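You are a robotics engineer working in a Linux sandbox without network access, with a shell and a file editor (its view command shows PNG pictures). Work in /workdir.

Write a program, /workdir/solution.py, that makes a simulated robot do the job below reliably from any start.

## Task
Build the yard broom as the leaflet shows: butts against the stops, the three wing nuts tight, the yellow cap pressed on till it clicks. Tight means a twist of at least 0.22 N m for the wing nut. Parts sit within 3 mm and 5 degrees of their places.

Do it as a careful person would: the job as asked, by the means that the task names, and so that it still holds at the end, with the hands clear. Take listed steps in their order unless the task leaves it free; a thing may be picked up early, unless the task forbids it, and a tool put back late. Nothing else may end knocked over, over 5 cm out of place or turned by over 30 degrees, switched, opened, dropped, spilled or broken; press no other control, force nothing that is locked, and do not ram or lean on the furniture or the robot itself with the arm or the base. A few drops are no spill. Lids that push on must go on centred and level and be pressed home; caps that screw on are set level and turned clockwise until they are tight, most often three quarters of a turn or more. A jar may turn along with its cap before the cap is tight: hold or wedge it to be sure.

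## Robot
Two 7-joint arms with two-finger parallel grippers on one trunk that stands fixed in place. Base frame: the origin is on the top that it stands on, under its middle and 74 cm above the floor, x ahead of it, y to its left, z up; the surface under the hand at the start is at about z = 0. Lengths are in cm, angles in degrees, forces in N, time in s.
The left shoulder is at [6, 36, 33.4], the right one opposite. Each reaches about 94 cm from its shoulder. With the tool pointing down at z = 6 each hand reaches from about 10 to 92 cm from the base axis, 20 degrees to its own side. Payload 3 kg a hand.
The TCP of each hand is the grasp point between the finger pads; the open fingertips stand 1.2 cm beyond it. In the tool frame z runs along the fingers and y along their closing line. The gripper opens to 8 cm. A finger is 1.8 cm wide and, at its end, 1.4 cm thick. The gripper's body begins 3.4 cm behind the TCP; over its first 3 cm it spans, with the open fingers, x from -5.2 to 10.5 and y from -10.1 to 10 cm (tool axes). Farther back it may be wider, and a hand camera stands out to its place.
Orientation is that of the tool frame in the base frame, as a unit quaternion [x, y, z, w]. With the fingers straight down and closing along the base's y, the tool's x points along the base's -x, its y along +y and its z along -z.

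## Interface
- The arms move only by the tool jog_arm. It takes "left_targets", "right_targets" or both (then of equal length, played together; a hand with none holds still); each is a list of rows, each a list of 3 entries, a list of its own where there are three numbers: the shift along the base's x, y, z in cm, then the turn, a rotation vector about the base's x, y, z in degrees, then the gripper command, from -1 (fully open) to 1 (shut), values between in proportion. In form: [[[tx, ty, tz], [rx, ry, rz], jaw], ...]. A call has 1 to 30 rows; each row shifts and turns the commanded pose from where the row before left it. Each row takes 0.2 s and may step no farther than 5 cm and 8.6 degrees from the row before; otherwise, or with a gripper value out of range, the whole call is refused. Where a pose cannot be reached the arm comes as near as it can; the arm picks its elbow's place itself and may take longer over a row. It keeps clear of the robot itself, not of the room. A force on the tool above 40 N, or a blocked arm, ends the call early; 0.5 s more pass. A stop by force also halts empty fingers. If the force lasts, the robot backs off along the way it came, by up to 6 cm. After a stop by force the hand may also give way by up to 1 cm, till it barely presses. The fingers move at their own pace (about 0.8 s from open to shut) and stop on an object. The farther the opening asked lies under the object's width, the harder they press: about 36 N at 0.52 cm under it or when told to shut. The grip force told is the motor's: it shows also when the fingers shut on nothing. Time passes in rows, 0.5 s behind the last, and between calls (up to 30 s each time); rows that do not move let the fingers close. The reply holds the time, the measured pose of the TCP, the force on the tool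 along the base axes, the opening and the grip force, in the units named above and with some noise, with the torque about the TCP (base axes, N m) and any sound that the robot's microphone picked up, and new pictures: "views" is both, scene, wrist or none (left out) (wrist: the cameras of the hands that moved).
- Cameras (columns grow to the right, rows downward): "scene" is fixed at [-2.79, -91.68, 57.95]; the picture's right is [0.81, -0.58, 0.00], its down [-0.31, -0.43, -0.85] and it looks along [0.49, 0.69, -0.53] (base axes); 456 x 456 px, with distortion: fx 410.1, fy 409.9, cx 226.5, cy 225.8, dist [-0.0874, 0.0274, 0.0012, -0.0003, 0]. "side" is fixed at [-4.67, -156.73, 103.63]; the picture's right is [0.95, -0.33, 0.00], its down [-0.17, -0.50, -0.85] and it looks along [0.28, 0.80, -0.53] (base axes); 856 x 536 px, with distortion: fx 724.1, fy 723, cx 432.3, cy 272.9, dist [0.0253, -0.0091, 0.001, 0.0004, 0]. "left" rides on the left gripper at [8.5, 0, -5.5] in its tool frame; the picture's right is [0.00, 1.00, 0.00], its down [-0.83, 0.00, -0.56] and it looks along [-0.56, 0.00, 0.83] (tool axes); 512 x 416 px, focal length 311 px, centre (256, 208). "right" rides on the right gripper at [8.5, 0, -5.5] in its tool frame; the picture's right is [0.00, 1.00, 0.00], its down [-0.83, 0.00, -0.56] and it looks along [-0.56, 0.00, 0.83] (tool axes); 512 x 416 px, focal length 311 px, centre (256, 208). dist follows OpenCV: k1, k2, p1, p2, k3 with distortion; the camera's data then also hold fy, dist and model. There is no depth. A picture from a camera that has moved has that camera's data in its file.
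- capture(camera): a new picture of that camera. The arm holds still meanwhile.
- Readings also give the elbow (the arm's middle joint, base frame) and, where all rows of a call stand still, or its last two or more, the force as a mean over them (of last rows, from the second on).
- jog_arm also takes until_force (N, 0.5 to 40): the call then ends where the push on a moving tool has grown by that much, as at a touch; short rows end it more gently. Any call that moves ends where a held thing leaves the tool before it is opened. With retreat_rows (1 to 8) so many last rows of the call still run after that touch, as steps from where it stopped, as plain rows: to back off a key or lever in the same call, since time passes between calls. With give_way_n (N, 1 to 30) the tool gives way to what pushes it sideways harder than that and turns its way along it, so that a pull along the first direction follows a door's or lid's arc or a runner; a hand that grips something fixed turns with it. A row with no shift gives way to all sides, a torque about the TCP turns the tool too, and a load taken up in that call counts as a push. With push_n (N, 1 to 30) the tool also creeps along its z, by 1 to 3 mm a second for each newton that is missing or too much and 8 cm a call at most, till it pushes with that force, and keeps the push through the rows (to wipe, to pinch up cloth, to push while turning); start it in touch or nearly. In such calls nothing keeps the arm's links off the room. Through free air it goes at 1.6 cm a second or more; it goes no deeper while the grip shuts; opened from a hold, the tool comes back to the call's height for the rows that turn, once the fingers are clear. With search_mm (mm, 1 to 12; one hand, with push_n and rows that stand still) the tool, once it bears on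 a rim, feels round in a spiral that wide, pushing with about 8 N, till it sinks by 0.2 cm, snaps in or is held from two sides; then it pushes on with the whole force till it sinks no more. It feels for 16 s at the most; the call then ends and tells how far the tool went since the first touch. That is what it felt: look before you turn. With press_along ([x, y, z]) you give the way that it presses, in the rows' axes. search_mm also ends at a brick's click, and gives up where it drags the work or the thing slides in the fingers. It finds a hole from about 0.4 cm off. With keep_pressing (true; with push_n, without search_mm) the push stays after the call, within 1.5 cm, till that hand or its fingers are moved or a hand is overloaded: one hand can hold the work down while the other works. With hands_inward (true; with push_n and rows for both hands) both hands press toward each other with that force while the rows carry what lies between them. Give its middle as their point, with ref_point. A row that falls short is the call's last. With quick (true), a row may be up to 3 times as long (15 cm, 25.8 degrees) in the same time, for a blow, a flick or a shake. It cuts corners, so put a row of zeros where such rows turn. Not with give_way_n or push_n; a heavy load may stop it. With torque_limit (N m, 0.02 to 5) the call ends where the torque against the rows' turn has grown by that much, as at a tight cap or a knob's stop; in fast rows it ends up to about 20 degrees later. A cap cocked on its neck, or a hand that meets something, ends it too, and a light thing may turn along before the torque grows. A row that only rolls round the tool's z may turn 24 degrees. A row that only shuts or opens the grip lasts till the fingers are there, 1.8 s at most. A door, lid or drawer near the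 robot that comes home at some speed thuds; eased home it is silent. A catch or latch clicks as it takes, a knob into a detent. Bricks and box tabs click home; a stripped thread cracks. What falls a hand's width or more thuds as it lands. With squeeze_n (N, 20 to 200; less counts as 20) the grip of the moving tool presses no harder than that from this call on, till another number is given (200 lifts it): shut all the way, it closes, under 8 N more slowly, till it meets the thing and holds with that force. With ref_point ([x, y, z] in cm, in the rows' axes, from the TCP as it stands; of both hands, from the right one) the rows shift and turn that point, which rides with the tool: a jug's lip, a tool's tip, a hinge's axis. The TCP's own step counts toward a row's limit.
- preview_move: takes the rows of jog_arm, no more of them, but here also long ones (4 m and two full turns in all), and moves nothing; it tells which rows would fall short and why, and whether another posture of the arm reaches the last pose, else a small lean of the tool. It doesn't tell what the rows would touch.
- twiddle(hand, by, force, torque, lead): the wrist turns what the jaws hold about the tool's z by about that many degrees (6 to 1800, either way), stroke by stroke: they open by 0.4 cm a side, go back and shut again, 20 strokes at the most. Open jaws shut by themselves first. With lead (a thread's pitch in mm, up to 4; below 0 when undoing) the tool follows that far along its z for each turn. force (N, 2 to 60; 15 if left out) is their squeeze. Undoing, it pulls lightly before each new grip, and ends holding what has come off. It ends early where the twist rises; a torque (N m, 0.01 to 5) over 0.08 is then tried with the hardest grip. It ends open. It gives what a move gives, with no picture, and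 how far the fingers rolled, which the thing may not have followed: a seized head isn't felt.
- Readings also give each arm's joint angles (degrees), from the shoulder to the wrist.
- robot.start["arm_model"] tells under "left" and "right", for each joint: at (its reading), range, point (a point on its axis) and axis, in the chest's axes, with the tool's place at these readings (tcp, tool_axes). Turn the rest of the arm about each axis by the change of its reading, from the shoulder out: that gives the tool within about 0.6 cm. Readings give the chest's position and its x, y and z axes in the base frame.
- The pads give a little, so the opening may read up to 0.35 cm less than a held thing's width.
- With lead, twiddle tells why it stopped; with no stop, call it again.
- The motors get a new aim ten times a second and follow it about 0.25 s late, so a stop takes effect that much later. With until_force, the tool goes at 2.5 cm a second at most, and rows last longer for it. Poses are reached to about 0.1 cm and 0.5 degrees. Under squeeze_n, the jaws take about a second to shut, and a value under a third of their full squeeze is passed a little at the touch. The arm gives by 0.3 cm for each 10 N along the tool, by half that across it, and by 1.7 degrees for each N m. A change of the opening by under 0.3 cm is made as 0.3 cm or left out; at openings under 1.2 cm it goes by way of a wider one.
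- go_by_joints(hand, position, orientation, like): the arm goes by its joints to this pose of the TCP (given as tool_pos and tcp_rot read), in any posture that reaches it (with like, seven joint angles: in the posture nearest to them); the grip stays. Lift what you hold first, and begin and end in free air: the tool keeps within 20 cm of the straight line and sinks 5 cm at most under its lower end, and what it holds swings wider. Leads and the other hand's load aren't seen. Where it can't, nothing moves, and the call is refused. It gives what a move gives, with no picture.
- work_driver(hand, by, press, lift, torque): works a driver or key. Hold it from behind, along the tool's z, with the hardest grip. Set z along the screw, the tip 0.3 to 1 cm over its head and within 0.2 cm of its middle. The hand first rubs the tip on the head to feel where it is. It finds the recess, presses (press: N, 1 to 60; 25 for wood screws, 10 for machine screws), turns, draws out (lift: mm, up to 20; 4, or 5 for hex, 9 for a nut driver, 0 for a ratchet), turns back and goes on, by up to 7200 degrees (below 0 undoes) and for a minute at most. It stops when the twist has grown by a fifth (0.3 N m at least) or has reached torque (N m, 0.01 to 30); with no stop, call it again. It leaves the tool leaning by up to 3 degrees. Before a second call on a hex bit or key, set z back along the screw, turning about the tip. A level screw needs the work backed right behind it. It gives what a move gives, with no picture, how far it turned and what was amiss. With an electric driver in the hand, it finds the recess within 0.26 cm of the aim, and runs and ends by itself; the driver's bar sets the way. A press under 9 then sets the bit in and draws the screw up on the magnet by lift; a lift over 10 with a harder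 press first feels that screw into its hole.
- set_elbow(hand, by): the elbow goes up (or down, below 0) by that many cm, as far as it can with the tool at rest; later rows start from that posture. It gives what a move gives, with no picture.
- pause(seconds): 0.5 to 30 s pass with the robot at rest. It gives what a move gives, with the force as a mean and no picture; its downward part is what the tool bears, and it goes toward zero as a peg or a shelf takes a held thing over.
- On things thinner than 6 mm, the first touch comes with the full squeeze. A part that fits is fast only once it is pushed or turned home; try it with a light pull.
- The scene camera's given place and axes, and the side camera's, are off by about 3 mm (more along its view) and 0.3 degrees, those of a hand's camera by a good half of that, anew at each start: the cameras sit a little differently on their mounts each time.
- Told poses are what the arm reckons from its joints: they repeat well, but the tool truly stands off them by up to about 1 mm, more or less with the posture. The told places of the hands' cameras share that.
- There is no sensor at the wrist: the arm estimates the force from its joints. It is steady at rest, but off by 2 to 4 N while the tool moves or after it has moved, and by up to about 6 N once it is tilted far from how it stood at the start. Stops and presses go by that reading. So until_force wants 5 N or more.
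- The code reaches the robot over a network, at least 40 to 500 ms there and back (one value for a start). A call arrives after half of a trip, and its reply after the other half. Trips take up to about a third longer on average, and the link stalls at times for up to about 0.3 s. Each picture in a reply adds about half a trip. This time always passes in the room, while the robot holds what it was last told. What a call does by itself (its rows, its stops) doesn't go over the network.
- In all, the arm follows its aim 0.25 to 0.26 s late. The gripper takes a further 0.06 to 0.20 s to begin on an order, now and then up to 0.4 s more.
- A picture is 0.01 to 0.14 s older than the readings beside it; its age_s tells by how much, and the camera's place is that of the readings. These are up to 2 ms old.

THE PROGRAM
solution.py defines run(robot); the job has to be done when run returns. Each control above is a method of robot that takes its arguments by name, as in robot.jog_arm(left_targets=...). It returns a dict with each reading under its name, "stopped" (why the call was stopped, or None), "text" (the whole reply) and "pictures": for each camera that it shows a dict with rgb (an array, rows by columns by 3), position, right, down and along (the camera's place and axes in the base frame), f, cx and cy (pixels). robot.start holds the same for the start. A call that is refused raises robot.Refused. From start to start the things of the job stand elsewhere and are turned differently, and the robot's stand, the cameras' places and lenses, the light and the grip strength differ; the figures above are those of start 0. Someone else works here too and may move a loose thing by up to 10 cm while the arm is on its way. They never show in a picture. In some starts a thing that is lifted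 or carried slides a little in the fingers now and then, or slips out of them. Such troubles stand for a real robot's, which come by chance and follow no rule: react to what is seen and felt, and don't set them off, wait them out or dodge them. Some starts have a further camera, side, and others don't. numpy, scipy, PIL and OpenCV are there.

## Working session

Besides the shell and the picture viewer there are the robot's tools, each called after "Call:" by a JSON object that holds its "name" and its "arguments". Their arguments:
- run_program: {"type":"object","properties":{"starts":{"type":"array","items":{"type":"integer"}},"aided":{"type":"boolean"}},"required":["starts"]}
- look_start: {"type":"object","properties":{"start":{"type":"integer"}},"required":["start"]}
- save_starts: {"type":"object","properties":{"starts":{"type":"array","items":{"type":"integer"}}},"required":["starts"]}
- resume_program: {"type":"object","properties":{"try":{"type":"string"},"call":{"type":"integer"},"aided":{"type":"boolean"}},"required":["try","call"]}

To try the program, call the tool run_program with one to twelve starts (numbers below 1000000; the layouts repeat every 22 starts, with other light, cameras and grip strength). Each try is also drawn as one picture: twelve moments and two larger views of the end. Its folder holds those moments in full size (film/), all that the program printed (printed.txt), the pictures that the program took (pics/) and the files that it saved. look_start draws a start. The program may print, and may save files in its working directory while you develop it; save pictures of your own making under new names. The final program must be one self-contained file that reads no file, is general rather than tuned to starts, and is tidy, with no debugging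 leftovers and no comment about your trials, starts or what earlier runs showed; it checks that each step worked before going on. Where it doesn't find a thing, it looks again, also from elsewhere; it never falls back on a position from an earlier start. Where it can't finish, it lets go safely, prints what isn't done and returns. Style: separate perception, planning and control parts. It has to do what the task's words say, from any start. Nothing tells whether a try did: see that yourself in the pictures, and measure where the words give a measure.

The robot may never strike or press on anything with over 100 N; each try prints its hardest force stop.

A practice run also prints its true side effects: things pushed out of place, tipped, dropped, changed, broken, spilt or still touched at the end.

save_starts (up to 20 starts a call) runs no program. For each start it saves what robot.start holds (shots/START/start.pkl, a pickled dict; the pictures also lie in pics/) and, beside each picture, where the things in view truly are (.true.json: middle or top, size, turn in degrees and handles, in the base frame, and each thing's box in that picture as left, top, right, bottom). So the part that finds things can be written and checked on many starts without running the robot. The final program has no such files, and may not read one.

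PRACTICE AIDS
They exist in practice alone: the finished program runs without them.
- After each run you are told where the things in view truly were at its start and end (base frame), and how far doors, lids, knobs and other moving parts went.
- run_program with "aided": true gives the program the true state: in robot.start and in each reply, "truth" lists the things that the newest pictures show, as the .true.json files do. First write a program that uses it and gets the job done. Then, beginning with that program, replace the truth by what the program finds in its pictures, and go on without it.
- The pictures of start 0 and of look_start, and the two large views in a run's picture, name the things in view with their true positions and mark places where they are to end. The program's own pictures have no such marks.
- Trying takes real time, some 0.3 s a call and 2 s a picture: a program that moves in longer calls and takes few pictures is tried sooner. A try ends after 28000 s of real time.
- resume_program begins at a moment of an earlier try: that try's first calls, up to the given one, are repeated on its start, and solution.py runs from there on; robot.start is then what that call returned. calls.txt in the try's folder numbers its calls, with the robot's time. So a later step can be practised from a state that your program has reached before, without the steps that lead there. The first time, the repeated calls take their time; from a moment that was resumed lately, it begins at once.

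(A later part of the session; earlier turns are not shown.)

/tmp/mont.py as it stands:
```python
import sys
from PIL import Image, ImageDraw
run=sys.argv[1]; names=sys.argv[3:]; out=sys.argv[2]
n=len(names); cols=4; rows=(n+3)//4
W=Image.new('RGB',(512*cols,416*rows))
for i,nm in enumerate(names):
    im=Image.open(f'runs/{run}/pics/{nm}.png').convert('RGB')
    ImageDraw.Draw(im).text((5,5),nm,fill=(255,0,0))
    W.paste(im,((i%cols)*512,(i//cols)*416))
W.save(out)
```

```bash
cd /workdir && cat src/p60_handle.py
```

```text
class Handler:
    """Finds, takes, carries and sets down things with both hands, and checks each of these."""

    def __init__(self, robot):
        start = robot.start
        arms = [Arm(side, start["arm_model"][side], start["chest position"]) for side in ("left", "right")]
        self.robot, self.hands, self.shop = robot, [Hand(robot, arm) for arm in arms], Workshop(arms)
        self.together = False

    def hand(self, arm):
        return self.hands[self.shop.arms.index(arm)]

    def other(self, hand):
        return self.hands[1 - self.hands.index(hand)]

    def travel(self, hand, goal, then=()):
        """Bring a hand to a stance by a clear route, from which it can also go on through those of then."""
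        load = moved(hand.held, balls(hand.load.kind.solids)) if hand.load else None
        other = self.other(hand)
        routes = self.shop.routes(hand.arm, hand.stance, goal, hand.opening, load, self.shop.obstacles(hand.load),
                                  other.arm.barrier(other.stance))
        for route in itertools.islice(routes, 8):
            if hand.reaches([*route, *then]):
                hand.follow(route, 3.5 if hand.load else 4.8)
                return
        self.shop.refused.append((hand.arm, [goal, *then][-1]))
        raise NoWay(f"the {hand.side} hand has no clear way")

    def park(self, hand):
        if np.linalg.norm(hand.tool.p - hand.arm.parking[:3]) > 2.0:
            self.travel(hand, hand.arm.parking)

    def bring(self, hand, goal, then=()):
        """Travel, with the other hand out of the way unless the two work together."""
        if not self.together:
            self.park(self.other(hand))
        self.travel(hand, goal, then)

    def bring_to_any(self, hand, goals):
        for goal in goals:
            with contextlib.suppress(NoWay):
                return self.bring(hand, goal)
        raise NoWay(f"the {hand.side} hand has no clear way")

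    def survey(self, tour):
        """Pictures of the table from high up, as near these places as the arms get, with the cameras calibrated."""
        pictures = {hand: [] for hand in self.hands}
        for side, x, y, pitch, roll in tour:
            hand = self.hands[side]
            with contextlib.suppress(Trouble):
                hand.follow([np.array([x, y, 36, 0, pitch, roll], float)], 4.8)
            if pitch < -20:
                pictures[hand].append(hand.picture())
        for hand in self.hands:
            calibrate(hand.camera, pictures[hand], hand.width)
        return [View(picture, hand.camera, hand.width) for hand in self.hands for picture in pictures[hand]]

    def look_down(self, point, height, hand=None):
        """A view from as nearly over a point, and at this height, as can be had: by this hand, or else by either."""
        for z, shift in itertools.product(sorted({height, 22, 28}, key=lambda z: abs(z - height)), (0, -5, 5, -9)):
            eye = np.array([point[0] + shift, point[1], z])
            for each in [hand] if hand else sorted(self.hands, key=lambda h: abs(np.linalg.norm(eye - h.arm.shoulder) - 48)):
                each.opening = 8.0
                with contextlib.suppress(NoWay):
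                    self.bring_to_any(each, self.shop.viewpoints(each.arm, eye, each.stance)[:3])
                    return each.look()
        raise NoWay("no hand can look there")

    def sightings(self, kind, views, examined, near=None):
        """The poses at which these views show things of a kind that are not yet accounted for.

        Washers and nuts show only as specks from afar, so each new speck gets a close look, the nearest first.
        """
        shop = self.shop
        if kind not in SMALL_PARTS:
            yield from (pose for pose in kind.find(views)
                        if shop.is_new(kind, pose) and shop.on_work_place(pose(middle_of(kind))[None]))
            return
        spots = find_specks(views, shop.vacant) + find_blots(views, shop.one(COVER).pose) + self.strays(views)
        for spot in spots if near is None else sorted(spots, key=lambda spot: np.linalg.norm(spot - near)):
            if shop.is_new(kind, Pose(spot)) and all(np.linalg.norm((spot - other)[:2]) > 2.0 for other, _ in examined):
                with contextlib.suppress(NoWay):
                    view = self.look_down(spot, 17)
                    if np.isclose(spot[2], FAN_TOP):
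                        fits = [Fit(Spot(p), 1.0, 1.0) for p in self.strays([view]) if np.linalg.norm(p - spot) < 1.5]
                    else:
                        fits = [kind.find(spot, floor, [view]) for floor in shop.floors(spot)]
                    log('speck', spot, [(fp(fit.pose), round(fit.share, 2)) for fit in fits])
                    fits = [fit for fit in fits if shop.is_new(kind, fit.pose)]
                    examined.append((spot, fits))
                    yield from good(fits, 0.6 if kind is WASHER else 0.5)[:1]

    def strays(self, views):
        return find_strays(views, self.shop.site) if self.shop.fitted(BAR) else []

    def search(self, kind, near):
        """What might be a thing that is looked for: over a place, round about that, and then all over the table.

        At last, a small part may be the speck that is most like one and where the fingers have not yet been.
        """
        about = [near + 12 * level(yaw) for yaw in (90, 270, 0, 180)]
        far = sorted(self.shop.lookouts(), key=lambda spot: np.linalg.norm(spot - near[:2]))
        views, examined = [], []
        for point, height in [(near, 24)] * (kind in SMALL_PARTS) + [(point, 36) for point in [near, *about, *far]]:
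            with contextlib.suppress(NoWay):
                views.append(self.look_down(point, height))
                yield from self.sightings(kind, views[-3:], examined, near)
        fits = [fit._replace(share=fit.share - np.linalg.norm(spot - near) / 100) for spot, fits in examined for fit in fits]
        for spot in (pose(middle_of(kind)) for pose in good(fits, 0.2)):
            if self.shop.vacant(spot[None]) and not self.shop.failures_at(spot):
                yield Spot(spot)
        raise Trouble(f"a {kind.name} is not to be found")

    def gauge(self, thing):
        """Measure, from two sides, the height and the tilt of a thing that lies on top of others; tell whether it is there."""
        aside = 6 * (thing.pose.R[:, 0] + thing.pose.R[:, 1])
        with contextlib.suppress(NoWay):
            views = [self.look_down(thing.middle + side * aside, 28) for side in (1, -1)]
            fit = fit_fallen(thing.kind.shape, thing.pose, views, middle_of(thing.kind))
            log('gauged', fp(thing.pose), '->', fp(fit.pose), round(fit.share, 2))
            if fit.share < 0.35:
                return False
            thing.pose = fit.pose
        return True

    def sight_tray(self):
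        """The tray is loose, and may have been pushed along with a part beside it."""
        tray = self.shop.one(TRAY)
        with contextlib.suppress(NoWay):
            view = self.look_down(tray.middle, 34)
            fit = fit_again(TRAY, shifted_to(TRAY, tray.pose, view), [], view)
            log('tray', fp(tray.pose), '->', fp(fit.pose), fit.share)
            if fit.share > 0.6:
                tray.pose = fit.pose

    def sight_faintly(self, grip):
        """The black grip hardly shows in the arm's shadow, so less will do where it was last known to be."""
        fit = fit_faint_grip(grip.pose, [self.look_down(grip.middle + aside * EY, 36) for aside in (0, 10, -10)])
        log('faint', fp(fit.pose), round(fit.share, 2))
        grip.faint = fit.share > 0.42
        if grip.faint:
            grip.pose = fit.pose
        return grip.faint

    def find_again(self, thing):
        """Find a thing that is lost. It may lie on top of others, or have fallen into a seat."""
        shop, kind = self.shop, thing.kind
        before = thing.pose = kind.rest(thing.pose)
        thing.seat, thing.lost = None, True
        if kind in SMALL_PARTS and Obstacles(shop.all(TRAY)).near(thing.body, 3.0):
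            self.sight_tray()
        try:
            for pose in self.search(kind, thing.middle):
                log('found', kind.name, fp(pose))
                reversed_ = kind is GRIP and pose.R[:, 0] @ before.R[:, 0] < 0 and not is_upright(pose, 0)
                thing.pose = half_turned(pose, GRIP_LENGTH) if reversed_ else pose
                on_top = (kind not in (*SMALL_PARTS, CAP) and not is_upright(pose, 0)
                          and (lowest(thing.body) > 0.3 or not is_level(pose) or shop.obstacles(thing).near(thing.body, -0.2)))
                if (not on_top or self.gauge(thing)) and shop.is_new(kind, thing.pose):
                    break
                thing.pose = before
        except Trouble:
            thing.pose = before
            if kind is not GRIP or not self.sight_faintly(thing):
                raise
        thing.roll *= np.linalg.norm(thing.pose.p - before.p) < 3.0
        thing.seat, thing.lost = shop.seat_at(kind, thing.pose), False
        if thing.seat:
            thing.pose = shop.site @ thing.seat
        else:
            thing.home, thing.half_turns, thing.tight = False, 0, False

    def refit(self, thing, view):
        """Correct a thing's pose from a close view; tell whether it is still there."""
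        fit = fit_again(thing.kind, thing.pose, self.shop.floors(thing.middle), view)
        log('refit', thing.kind.name, fp(thing.pose), '->', fp(fit.pose), round(fit.share, 2), round(fit.ends, 2))
        there = fit.share > (0.35 if thing.kind is COVER and thing.seat or thing.kind in (NUT, GRIP) else 0.45)
        if there:
            thing.pose = fit.pose
        return there

    def top_view(self, hand, thing):
        """A view of a thing from where the hand is or, if that is too slanting to measure by, from above."""
        if unit((hand.tool @ CAMERA_MOUNT).p - thing.middle)[2] < 0.6 and not is_upright(thing.pose, 0):
            with contextlib.suppress(NoWay):
                return self.look_down(thing.middle, 17, hand)
        return hand.look()

    def confirm(self, thing, view):
        faint, thing.faint = thing.faint, False
        if not self.refit(thing, view) and not faint:
            thing.lost = True
            raise Trouble(f"the {thing.kind.name} is not where it was")

    def reach_for(self, hand, thing, grasp):
        """Look at a thing from close by, and bring the fingers down to their place on it."""
        hand.opening, before = grasp.opening, thing.pose
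        goal = hand.arm.stance(thing.pose @ grasp.tool)
        self.bring(hand, backed(goal, HOVER, grasp.peek), [backed(goal, HOVER), goal])
        if grasp.opening and not grasp.blind:
            view = self.top_view(hand, thing) if abs(goal[4]) > 15 else hand.look()
            self.confirm(thing, view)
            if thing.kind is HANDLE and grasp.peek:
                thing.pose, thing.roll = on_its_hole(thing.pose, view)
                log('ROLL', thing.roll)
                if abs(thing.roll) > MOST_ROLL:
                    thing.lost = True
                    raise Trouble("the hole of the handle does not face up")
        body = moved(thing.pose @ grasp.tool, gripper_balls(round(grasp.opening, 1)))
        if thing.pose.R[:, 2] @ before.R[:, 2] < 0.97 or not thing.seat and self.shop.obstacles(thing).near(body, -0.1):
            raise Trouble(f"the {thing.kind.name} does not lie as it did")
        hand.opening, goal = grasp.opening, hand.arm.stance(thing.pose @ grasp.tool)
        along = stance_axes(goal)[:, 2]
        if abs(goal[4] - hand.stance[4]) > 5 or abs(goal[3] - hand.stance[3]) > 10:
            self.travel(hand, backed(goal, HOVER), [goal])
        hand.move(backed(goal, HOVER), backed(goal, LIFT))
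        hand.settle(backed(goal, LIFT), 0.06 if thing.kind in SMALL_PARTS else 0.12)
        unsure = grasp.blind or not grasp.opening
        depth = hand.tool.p[2] - goal[2] + grasp.touch * (1.0 if unsure else 0.4)
        met = hand.feel(along * depth / -along[2], 8.0, 0.15 if unsure else 0.5)
        if met and hand.tool.p[2] > goal[2] + (1.0 if unsure else 0.3):
            self.fail_at(hand, thing, f"the fingers met something over the {thing.kind.name}")

    def fail_at(self, hand, thing, message):
        """Give up this way of getting at a thing, and have the thing looked for anew."""
        self.shop.refused.append((hand.arm, hand.stance))
        thing.lost = not thing.seat
        raise Trouble(message)

    def seize(self, hand, thing, grasp):
        self.reach_for(hand, thing, grasp)
        hand.shut()
        log('width', hand.width, 'expected', grasp.width)
        hand.grasp = grasp._replace(width=max(hand.width, 0.68)) if grasp.blind else grasp
        if not hand.grips(hand.grasp.width):
            self.fail_at(hand, thing, f"the fingers missed the {thing.kind.name}")

    def take(self, way):
        thing, hand, grasp = way.thing, self.hand(way.arm), way.grasp
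        self.seize(hand, thing, grasp)
        hand.source = thing.pose
        off = (hand.tool.inv() @ thing.pose @ grasp.tool).p
        hand.hold(thing, grasp.tool.inv().shifted(off * (1, 0, 1)) @ Pose(R=turn(thing.roll * bool(grasp.peek) * EX)))
        hand.seen = hand.held
        if thing.kind is BUNDLE and grasp.peek or thing.kind in (GRIP, CAP) and way.seat:
            hand.seen = self.see_load(hand)
        hand.withdraw()
        return hand

    def see_load(self, hand):
        """How the load sits in the fingers, by the hand's camera."""
        kind = hand.load.kind
        slack = (0.5, 0.05, 0.15, {HANDLE.name: 8, COVER.name: 2}.get(kind.name, 0.3), 1.0 if kind is BUNDLE else 3.0, 0.5)
        view = hand.look()
        fit = max((fit_pose(kind.shape, hand.load.pose.shifted(shift * hand.tool.R[:, 0]), [view], slack,
                            (9, 6, 4, 3, 2, 1.5), hand.tool) for shift in (0, 0.25, -0.25, 0.5, -0.5, 0.8, -0.8)),
                  key=lambda fit: fit.share + 0.3 * fit.ends - 0.25 * np.linalg.norm((hand.tool @ hand.seen).p - fit.pose.p))
        held = hand.tool.inv() @ fit.pose
        log('in hand', kind.name, (held @ hand.held.inv()).p, turn_vector((held @ hand.held.inv()).R), round(fit.share, 2), round(fit.ends, 2))
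        if fit.share < 0.3 or not hand.grips(hand.grasp.width):
            raise Trouble(f"the {kind.name} is not in the fingers as it was taken")
        return held

    def check_load(self, hand):
        """Allow for what the load has slid in the fingers; tell by how much it has turned.

        One picture does not tell which way a small part has slid, so that has to be put back and taken anew.
        """
        seen = self.see_load(hand)
        change = seen @ hand.seen.inv()
        turned = np.linalg.norm(turn_vector(change.R))
        if hand.load.kind not in SMALL_PARTS:
            hand.seen = seen
            hand.hold(hand.load, change @ hand.held)
        elif np.linalg.norm(seen.p - hand.seen.p) > 0.25 or turned > 6.0:
            raise Trouble(f"the {hand.load.kind.name} has slid in the fingers")
        return turned

    def set_down(self, hand, target, resting):
        """Let the load go at a target, and see whether it has come to rest as foreseen."""
        thing, goal = hand.load, hand.arm.stance(target @ hand.grasp.tool)
        self.bring(hand, backed(raised(goal, LIFT), HOVER - LIFT), [goal])
        hand.move(raised(goal, LIFT), raised(goal, 1.5), step=2.5)
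        hand.sink(goal[2])
        hand.open(hand.grasp.opening)
        thing.pose = resting
        hand.move(backed(hand.stance, LIFT), backed(hand.stance, HOVER), step=2.5)
        if hand.grasp.blind or not self.refit(thing, self.top_view(hand, thing)):
            self.find_again(thing)

    def drag(self, way):
        """Pull a thing along under the shut fingers, and see where it has got to."""
        thing, hand, shift = way.thing, self.hand(way.arm), way.target.p - way.thing.pose.p
        self.reach_for(hand, thing, way.grasp)
        self.shop.refused.append((hand.arm, hand.stance))
        thing.pose, thing.lost, thing.roll = way.target, True, 0.0
        hand.jog([hand.row()] * 3 + [hand.row(shift / 18)] * 18, push_n=6)
        hand.withdraw()
        self.find_again(thing)

    def transfer(self, way):
        if way.grasp.opening:
            self.set_down(self.take(way), way.target, way.thing.kind.rest(way.target))
        else:
            self.drag(way)

    def free_hands(self):
        """Put back what the hands hold, unless it is in its seat, and draw them off."""
        self.together = False
        for hand in self.hands:
            hand.jog([hand.row()])
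            if hand.load and (hand.load.seat or not hand.grips(hand.grasp.width)):
                hand.load.lost, hand.load = not hand.load.seat, None
            if not hand.load and hand.opening < hand.width + 0.3:
                hand.open(min(hand.width + 1.2, 8.0))
            if hand.tool.p[2] < 12:
                hand.withdraw()
        for hand in self.hands:
            if hand.load:
                self.set_down(hand, hand.source, hand.source)

    def find_broom(self):
        """Look for the broom's head round where it was."""
        head = self.shop.head()
        view = self.look_down(head.middle, 36)
        head.pose = shifted_to(head.kind, head.pose, view)
        self.sight_broom(view)

    def sight_broom(self, view):
        head = self.shop.head()
        self.confirm(head, view)
        self.shop.set_site(rests_level(0)(head.pose))

    def check_table(self):
        """See whether the larger loose parts lie where they are thought to."""
        for thing in self.shop.parts:
            if not (thing.seat or thing.lost or thing.kind in SMALL_PARTS):
                with contextlib.suppress(NoWay):
                    thing.lost = not self.refit(thing, self.look_down(thing.middle, 28))

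    def recover(self, thorough):
        """Free the hands and find what was lost. Parts that are fast in the broom are found with it."""
        for hand in self.hands:
            if hand.missed is not None:
                self.shop.refused += [(hand.arm, hand.missed + (0, 0, 0, yaw, 0, 0)) for yaw in range(-60, 61, 20)]
            hand.missed = None
        self.free_hands()
        if thorough:
            self.check_table()
        fast = [t for t in self.shop.parts if t.lost and t.seat and t.kind not in (BUNDLE, *SMALL_PARTS)]
        if fast and self.shop.fitted(BUNDLE):
            self.find_broom()
            for thing in fast:
                thing.lost = False
        lost = [thing for thing in self.shop.parts if thing.lost]
        for thing in lost:
            thing.seat = None
        for thing in lost:
            self.find_again(thing)

    def stand_down(self):
        """Leave nothing in the hands, and take them out of the way. What cannot be put back is lowered where it is."""
        with contextlib.suppress(Trouble, self.robot.Refused):
            self.free_hands()
        for hand in self.hands:
            with contextlib.suppress(Trouble, self.robot.Refused):
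                if hand.load:
                    hand.sink(hand.tool.p[2] - lowest(hand.load.body))
                    hand.open(hand.grasp.opening)
                    hand.withdraw()
                if hand.arm.parking is not None:
                    self.park(hand)
```

```bash
cd /workdir && python3 /tmp/mont.py 052_start128 /tmp/a.png 1026_left 1038_left 1064_left 1077_right 1080_right 1111_left 1114_left 1117_left 1124_left 1137_left 1140_left 1144_left 1147_left 1171_left 1174_left 1177_left
```

```text
(no output)
```

View /tmp/a.png

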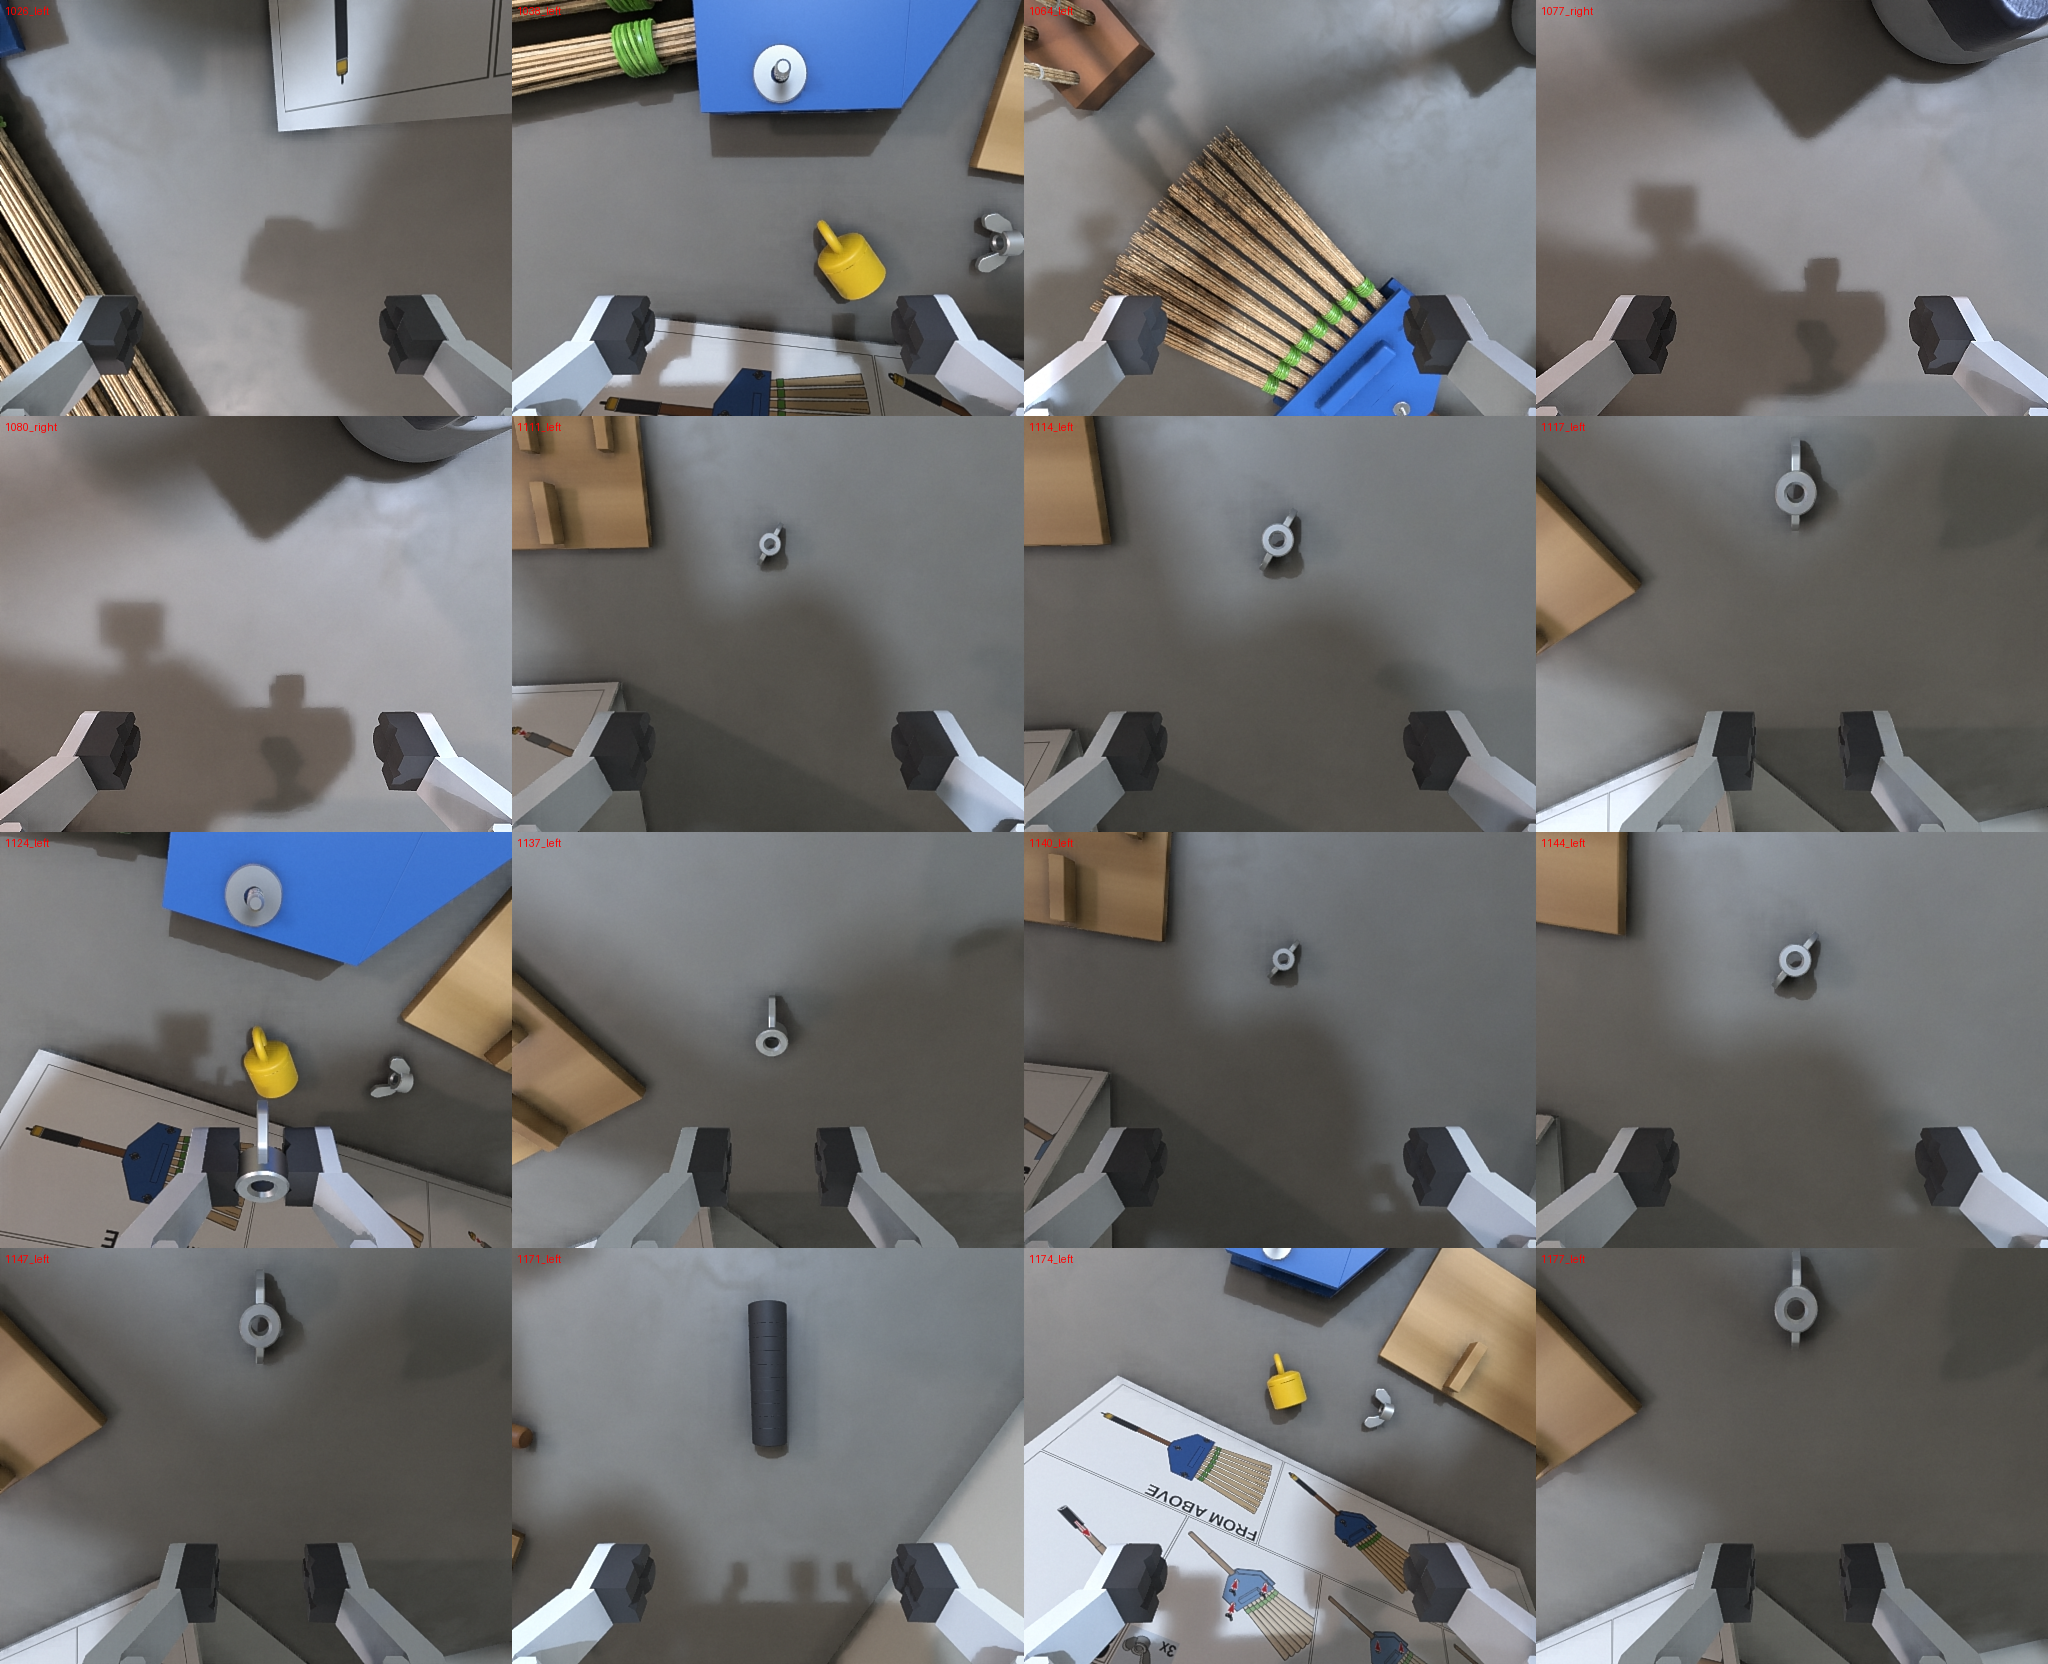

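```bash
cd /workdir && cat dev/geo.py; ls dev; ls runs | tail -14; ls -t *.txt dev/*.txt /tmp/*.txt 2>/dev/null | head
```

```text
"""geo.py: lines 'start | w1x w1y w2x w2y w3x w3y | 8 bundles x y | handle x y grip x y' -> errors in the shell's frame"""
import sys, numpy as np
for line in sys.stdin:
    if not line.strip(): continue
    s,w,b,h=[np.array(p.split(),float) for p in line.split('|')]
    w=w.reshape(3,2); b=b.reshape(-1,2); h=h.reshape(-1,2)
    k=np.argmin(np.linalg.norm(w-w.mean(0),axis=1)); a,c=np.delete(w,k,0); ey=(a-c)/np.linalg.norm(a-c); ex=np.array([ey[1],-ey[0]])
    if ex@(w[k]-a)<0: ex,ey=-ex,-ey
    o=w.mean(0)+ex*(3.915*2-4.195)/3; loc=lambda p:(p-o)@np.array([ex,ey]).T
    q=loc(b); q=q[np.argsort(q[:,1])]-(52.9,0); ang=np.radians((np.arange(8)-3.5)*2.37)
    print(int(s[0]),'along',np.round(np.linalg.norm(q,axis=1)-70.78,2),'across',np.round(q[:,1]-70.78*np.sin(ang),2),'handle/grip',np.round(loc(h)-[(17.6,0),(26.6,0)],2).ravel())
__pycache__
ba.py
ba2.py
ba3.py
ba4.py
ba5.py
ba_shell.py
ck.py
corr0.pkl
drop.py
e1.py
e10.py
e2.py
e3.py
e4.py
e5.py
e6.py
e7.py
e8.py
e9.py
ed.py
explib.py
full.py
fuzz.py
geo.py
hooks.py
last.py
lg.sh
mock.py
mosaic.py
nonut.py
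prog.py
refits.py
roll.py
seat.py
show.py
slide.py
stock.py
t.py
ties.py
tl.py
tr.py
vis.py
x1.py
x2.py
051_start140
051_start142
052_start128
052_start130
052_start133
052_start134
052_start135
052_start137
052_start139
052_start143
052_start144
052_start145
052_start158
052_start162
```

```bash
cd /workdir && cat runs/052_start139/printed.txt; ls runs/052_start139/pics | grep png | sort -n | tail -8; sed -n 185,215p src/p10_shapes.py; sed -n 78,95p src/p30_find.py; sed -n 325,355p src/p30_find.py; sed -n 345,380p src/p40_plan.py; grep -n "def handle_swing" -A16 src/p30_find.py
```

```text
Trouble: the left hand has no clear way.
Trouble: the fingers missed the wing nut.
Trouble: the fingers missed the wing nut.
Trouble: the fingers missed the wing nut.
Trouble: the fingers missed the wing nut.
The broom is built.
1766_left.png
1772_right.png
1774_right.png
1775_right.png
1790_right.png
1800_right.png
1813_left.png
1823_right.png
            + [rod_end((0, 0, 0), -EX, CAP_RADIUS, eye, 16, "yellow", 75),
               Edge(shoulder.points[beside_loop], shoulder.tangents[beside_loop], "yellow")])


def nut_shape(eye):
    top = BOSS_HEIGHT * EZ
    edges = flanks((0, 0, 0), top, BOSS_RADIUS, BOSS_RADIUS, eye, 4, "any")
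    edges.append(rod_end((0, 0, 0), -EZ, BOSS_RADIUS, eye, 8, "any"))
    if unit(eye)[2] > 0.4:
        edges += [arc(top, BOSS_RADIUS, 20, "any"), arc(top, 0.36, 12, "any")]
    else:
        edges.append(rod_end(top, EZ, BOSS_RADIUS, eye, 6, "any", 45))
    for side in (1, -1):
        for (xa, za), (xb, zb) in zip(WING, WING[1:]):
            count = max(1, int(np.hypot(xb - xa, zb - za) / 0.16))
            rim_shows = unit(eye) @ unit((side * (zb - za), 0, xa - xb)) > 0.45
            for y in (WING_HALF, -WING_HALF) if rim_shows else (np.copysign(WING_HALF, eye[1]),):
                edges.append(line((side * xa, y, za), (side * xb, y, zb), count, "any", 0.5 / count))
    return edges


def leaflet_shape(eye):
    foot, up = LEAFLET_HALF * EY, 12.0 * (turn(-LEAFLET_LEAN * EY) @ EX)
    return [line(foot, -foot, 40, "light"), line(-foot, up - foot, 14, "light"),
            line(up + foot, foot, 14, "light")]


def pads_shape(opening):
    """The black finger pads as the hand's own camera sees them, in the tool's axes."""
    sides = [((0.85, 0.1, 0.942), (0.85, 0.8, 0.942), 8), ((0.896, 0.94, 0.8), (0.896, 0.94, -0.45), 14),
             ((0.55, 0.842, -0.56), (-0.65, 0.842, -0.56), 10),
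    return Pose(point, turn(yaw * EZ) @ turn(-90 * EY))


def lying_nut(spot, yaw, dip=0.0, roll=0.0):
    """The pose of a nut on its side, with the top of its boss over this spot of the floor and its thread along yaw."""
    axes = turn(yaw * EZ) @ turn((90 + dip) * EY) @ turn((90 + roll) * EZ)
    return Pose(spot + BOSS_RADIUS * np.cos(np.radians(dip)) * EZ, axes) @ Pose(-BOSS_HEIGHT * EZ)


def nut_rest(pose, floor=0.0):
    """How a nut comes to rest from this pose: on its base, on the side of its boss, or on boss and wings."""
    if is_upright(pose, 2):
        return Pose.flat(*pose.p[:2], floor, pose.yaw)
    return lying_nut((*pose(BOSS_HEIGHT * EZ)[:2], floor), heading(pose.R[:, 2]), NUT_DIP * (pose.R[2, 2] < -0.25))


def fit_fallen(shape, guess, views, middle):
    """The best fit, with its height and tilt left free, of a thing that may lie on top of others."""
             for cell in top.peaks(scores, 0.42, 3.0, 3)]
    return [np.average(top.points.reshape(-1, 3), axis=0, weights=blob.ravel()) for blob in blobs]


def likeness(shape, fit, core, views):
    """A fit of a metal part, its share weighed by how well the edges' directions agree and its core is grey."""
    agreement = np.mean([edge_scores(shape, fit.pose, view, [(0, 0, 0)], 1.5)[0] for view in views])
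    return fit._replace(share=(fit.share + agreement) / 2 * share_of("plain", fit.pose(core), views))


def likeliest(fits, axis):
    """The best of some fits of a small part. One that dips needs a lead, one with its axis as it was known gets one."""
    return max(fits, key=lambda fit: fit.share - 0.06 * (fit.pose.R[2, 2] < -0.25) + 0.1 * (fit.pose.R[:, 2] @ axis > 0.95))


def fit_nut(spot, floor, views, axis=0 * EZ):
    """The best fit of a nut that stands or lies near this spot, on a floor of this height."""
    spot, yaws, aslant = (*spot[:2], floor), range(0, 360, 15), (0.2, 0.05, 0.2, 2, 6, 8)
    rests = [([Pose.flat(*spot, yaw) for yaw in range(0, 180, 6)], (0.2, 0.2, 0.02, 0, 0, 6)),
             ([lying_nut(spot, yaw, 0, roll) for yaw in yaws for roll in (-16, 0, 16)], aslant),
             ([lying_nut(spot, yaw, NUT_DIP) for yaw in yaws], (0.2, 0.1, 0.2, 1, 6, 3))]
    core = [(side * x, y, z) for side in (1, -1) for x, y, z in
            ((0.35, 0.35, 0.85), (0.35, -0.35, 0.85), (0.9, 0, 0.8), (1.1, 0, 1.1), (1.3, 0, 1.4), (1.3, 0, 1.7))]
    fits = [likeness(nut_shape, fit_pose(nut_shape, guess, views, slack, FINE), core, views) for poses, slack in rests
            for guess in search_pose(nut_shape, poses, views, level_shifts(1.4, 0.1), keep=4)]
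    best = likeliest(fits, axis)
    return best._replace(pose=nut_rest(best.pose, floor))


def fit_washer(spot, floor, views, axis=0 * EZ):
    """The best fit of a washer near this spot: on a floor of this height, on a rest of the tray, or leaning."""
            for pitch, put, cost in ((-45, 28, 0), (28, -45, 0), (0, 0, LAST_RESORT)) for yaw in range(0, 360, 15)]


def nut_grasps(pose):
    """An upright nut is taken by its boss; a lying one by its wing tips, so as to be stood up or, if it dips, laid flat.

    One that is hemmed in is taken askew, or higher up. Taken end to end, it would stay wedged on the finger between its wings.
    """
    if is_upright(pose, 2):
        return (leaning(0, 0.15, [0], 2 * BOSS_RADIUS, 2.8, 0, True, -6.0)
                + leaning(0, BOSS_HEIGHT + 0.1, (0, -15, 15), 2 * WING_HALF, 1.6, LAST_RESORT))
    thread, dips = heading(pose.R[:, 2]), pose.R[2, 2] < -0.25
    floor, span = pose(BOSS_HEIGHT * EZ)[2] - BOSS_RADIUS * np.hypot(*pose.R[:2, 2]), 2 * WING[:, 0].max()
    outline = pose([(side * x, 0, z) for x, z in [(BOSS_RADIUS, 0), *WING] for side in (1, -1)])

    def grasp(point, tips, yaw, pitch, *more, put):
        spot = point * (1, 1, 0) + (floor + tips + lowest_corner(pitch)) * EZ
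        return Grasp(pose.inv() @ tool_pose(spot, thread + yaw, pitch), *more, put=put, touch=dips and tips < 0.2)

    def pinch(askew, yaw, pitch):
        across = outline @ level(thread + askew + 90)
        middle = outline[[across.argmin(), across.argmax()]].mean(0) - 0.012 * pitch * level(thread + askew + yaw)
        cost = LAST_RESORT + 3 * dips + abs(askew) / 6 + abs(pitch) / 6
        return grasp(middle, 0.08, askew + yaw, pitch, np.ptp(across), np.ptp(across) + 1.2, cost, put=pitch)

    tippings = (((180, 0, -NUT_DIP), (0, 0, NUT_DIP), (180, 15, 15 - NUT_DIP), (0, -15, NUT_DIP - 15)) if dips
                else ((180, 20, -48), (0, -40, 28)))
    return ([grasp(pose((1.45 + 0.012 * abs(pitch)) * EZ), 0.08, yaw, pitch, span, 4.6, LAST_RESORT * dips, put=put)
             for yaw, pitch, put in tippings]
            + [pinch(askew, yaw, 0) for askew in (0, -18, 18, -38, 38) for yaw in (0, 180)]
            + [pinch(askew, yaw, pitch) for askew in (-56, 56) for yaw in (0, 180) for pitch in (0, -15, 15)]
            + [grasp(pose(BOSS_HEIGHT / 2 * EZ), 1.0, yaw, pitch, BOSS_HEIGHT, 2.2, LAST_RESORT + 20 + abs(pitch) / 6, put=pitch)
               for yaw in (90, -90) for pitch in (0, -12, 12)])


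def blind_grasps(kind, spot, obstacles):
408:def handle_swing(head, view):
409-    """The angle by which the handle has swung about its stud in a head at this pose."""
410-    pivot = head @ Pose(STUDS[2] + (SHELL_FLOOR + HANDLE_FLAT) * EZ)
411-    poses = [pivot @ Pose.flat(0, 0, 0, yaw) @ Pose(-HANDLE_HOLE * EX) for yaw in np.arange(-4, 4.1, 0.25)]
412-    guess, = search_pose(shaft_shape, poses, [view], np.zeros((1, 3)))
413-    fit = fit_pose(shaft_shape, guess, [view], (0, 0.02, 0.3, 0, 0, 2), (6, 5, 5), Pose(pivot.p, guess.R))
414-    if fit.share < 0.4:
415-        raise Trouble("the handle does not show in the head")
416-    return wrap(fit.pose.yaw - head.yaw)
417-
418-
419-def fit_cap(handle, view):
420-    """The best fit of a cap that has been started on the handle."""
421-    seat = handle @ Pose((HANDLE_LENGTH - 1.0) * EX)
422-    guess, = search_pose(cap_shape, [seat], [view], level_shifts(1.8, 0.1), 2.0)
423-    return fit_pose(cap_shape, guess, [view], (0.3, 0.3, 0.1, 0, 0, 1))
424-
```

```bash
cd /workdir && cmp solution.py runs/052_start143/solution.py && echo "identical to the file that was tried"; python3 -m py_compile solution.py && echo compiles; grep -nE "^(import|from) " solution.py; grep -nE "\blog\(|checkpoint|dump_shop|traceback|pickle|truth|[^._a-z]open\(|imread|np\.load|TODO" solution.py; grep -n "print(" solution.py; for d in runs/052_start*; do echo "$d: $(tail -1 $d/printed.txt) | slips $(grep -c 'slipped' $d/printed.txt) | misses $(grep -c 'missed' $d/printed.txt)"; done
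```

```text
identical to the file that was tried
compiles
6:import contextlib
7:import copy
8:import functools
9:import itertools
10:from collections import namedtuple
12:import cv2
13:import numpy as np
14:from scipy import ndimage
15:from scipy.spatial.transform import Rotation
397:                "warm": lambda: 90 * np.log((red + 20) / (blue + 20)),
406:            red, green, blue = np.moveaxis(np.log(cv2.GaussianBlur(self.rgb, (0, 0), 0.8) + 6), -1, 0)
765:    shades = np.log(view.sample(view.cue("light"), view.project(handle(points))) + 6)
781:            shades, wood = np.log(view.sample(view.cue("light"), pixels) + 6), view.sample(view.mask("warm"), pixels[3:])
787:    shade = np.log(view.cue("light") + 6)
843:    shade = cv2.GaussianBlur(np.log(view.cue("light") + 15), (0, 0), 1.0)
2242:    def open(self, opening):
3234:                print(f"Trouble: {trouble}.")
3251:        print(f"Stopped: {error}.")
3254:    print(f"Not done: {', '.join(left)}." if left else "The broom is built.")
runs/052_start128: Not done: 1 grip to fit, 1 cap to fit, a wing nut to bring home, wing nuts to tighten, handle to set straight. | slips 5 | misses 11
runs/052_start130: The broom is built. | slips 2 | misses 1
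runs/052_start133: The broom is built. | slips 0 | misses 1
runs/052_start134: The broom is built. | slips 0 | misses 0
runs/052_start135: The broom is built. | slips 0 | misses 1
runs/052_start137: The broom is built. | slips 0 | misses 0
runs/052_start139: The broom is built. | slips 0 | misses 4
runs/052_start143: The broom is built. | slips 0 | misses 0
runs/052_start144: The broom is built. | slips 0 | misses 0
runs/052_start145: The broom is built. | slips 0 | misses 1
runs/052_start158: The broom is built. | slips 0 | misses 5
runs/052_start162: The broom is built. | slips 0 | misses 0
```

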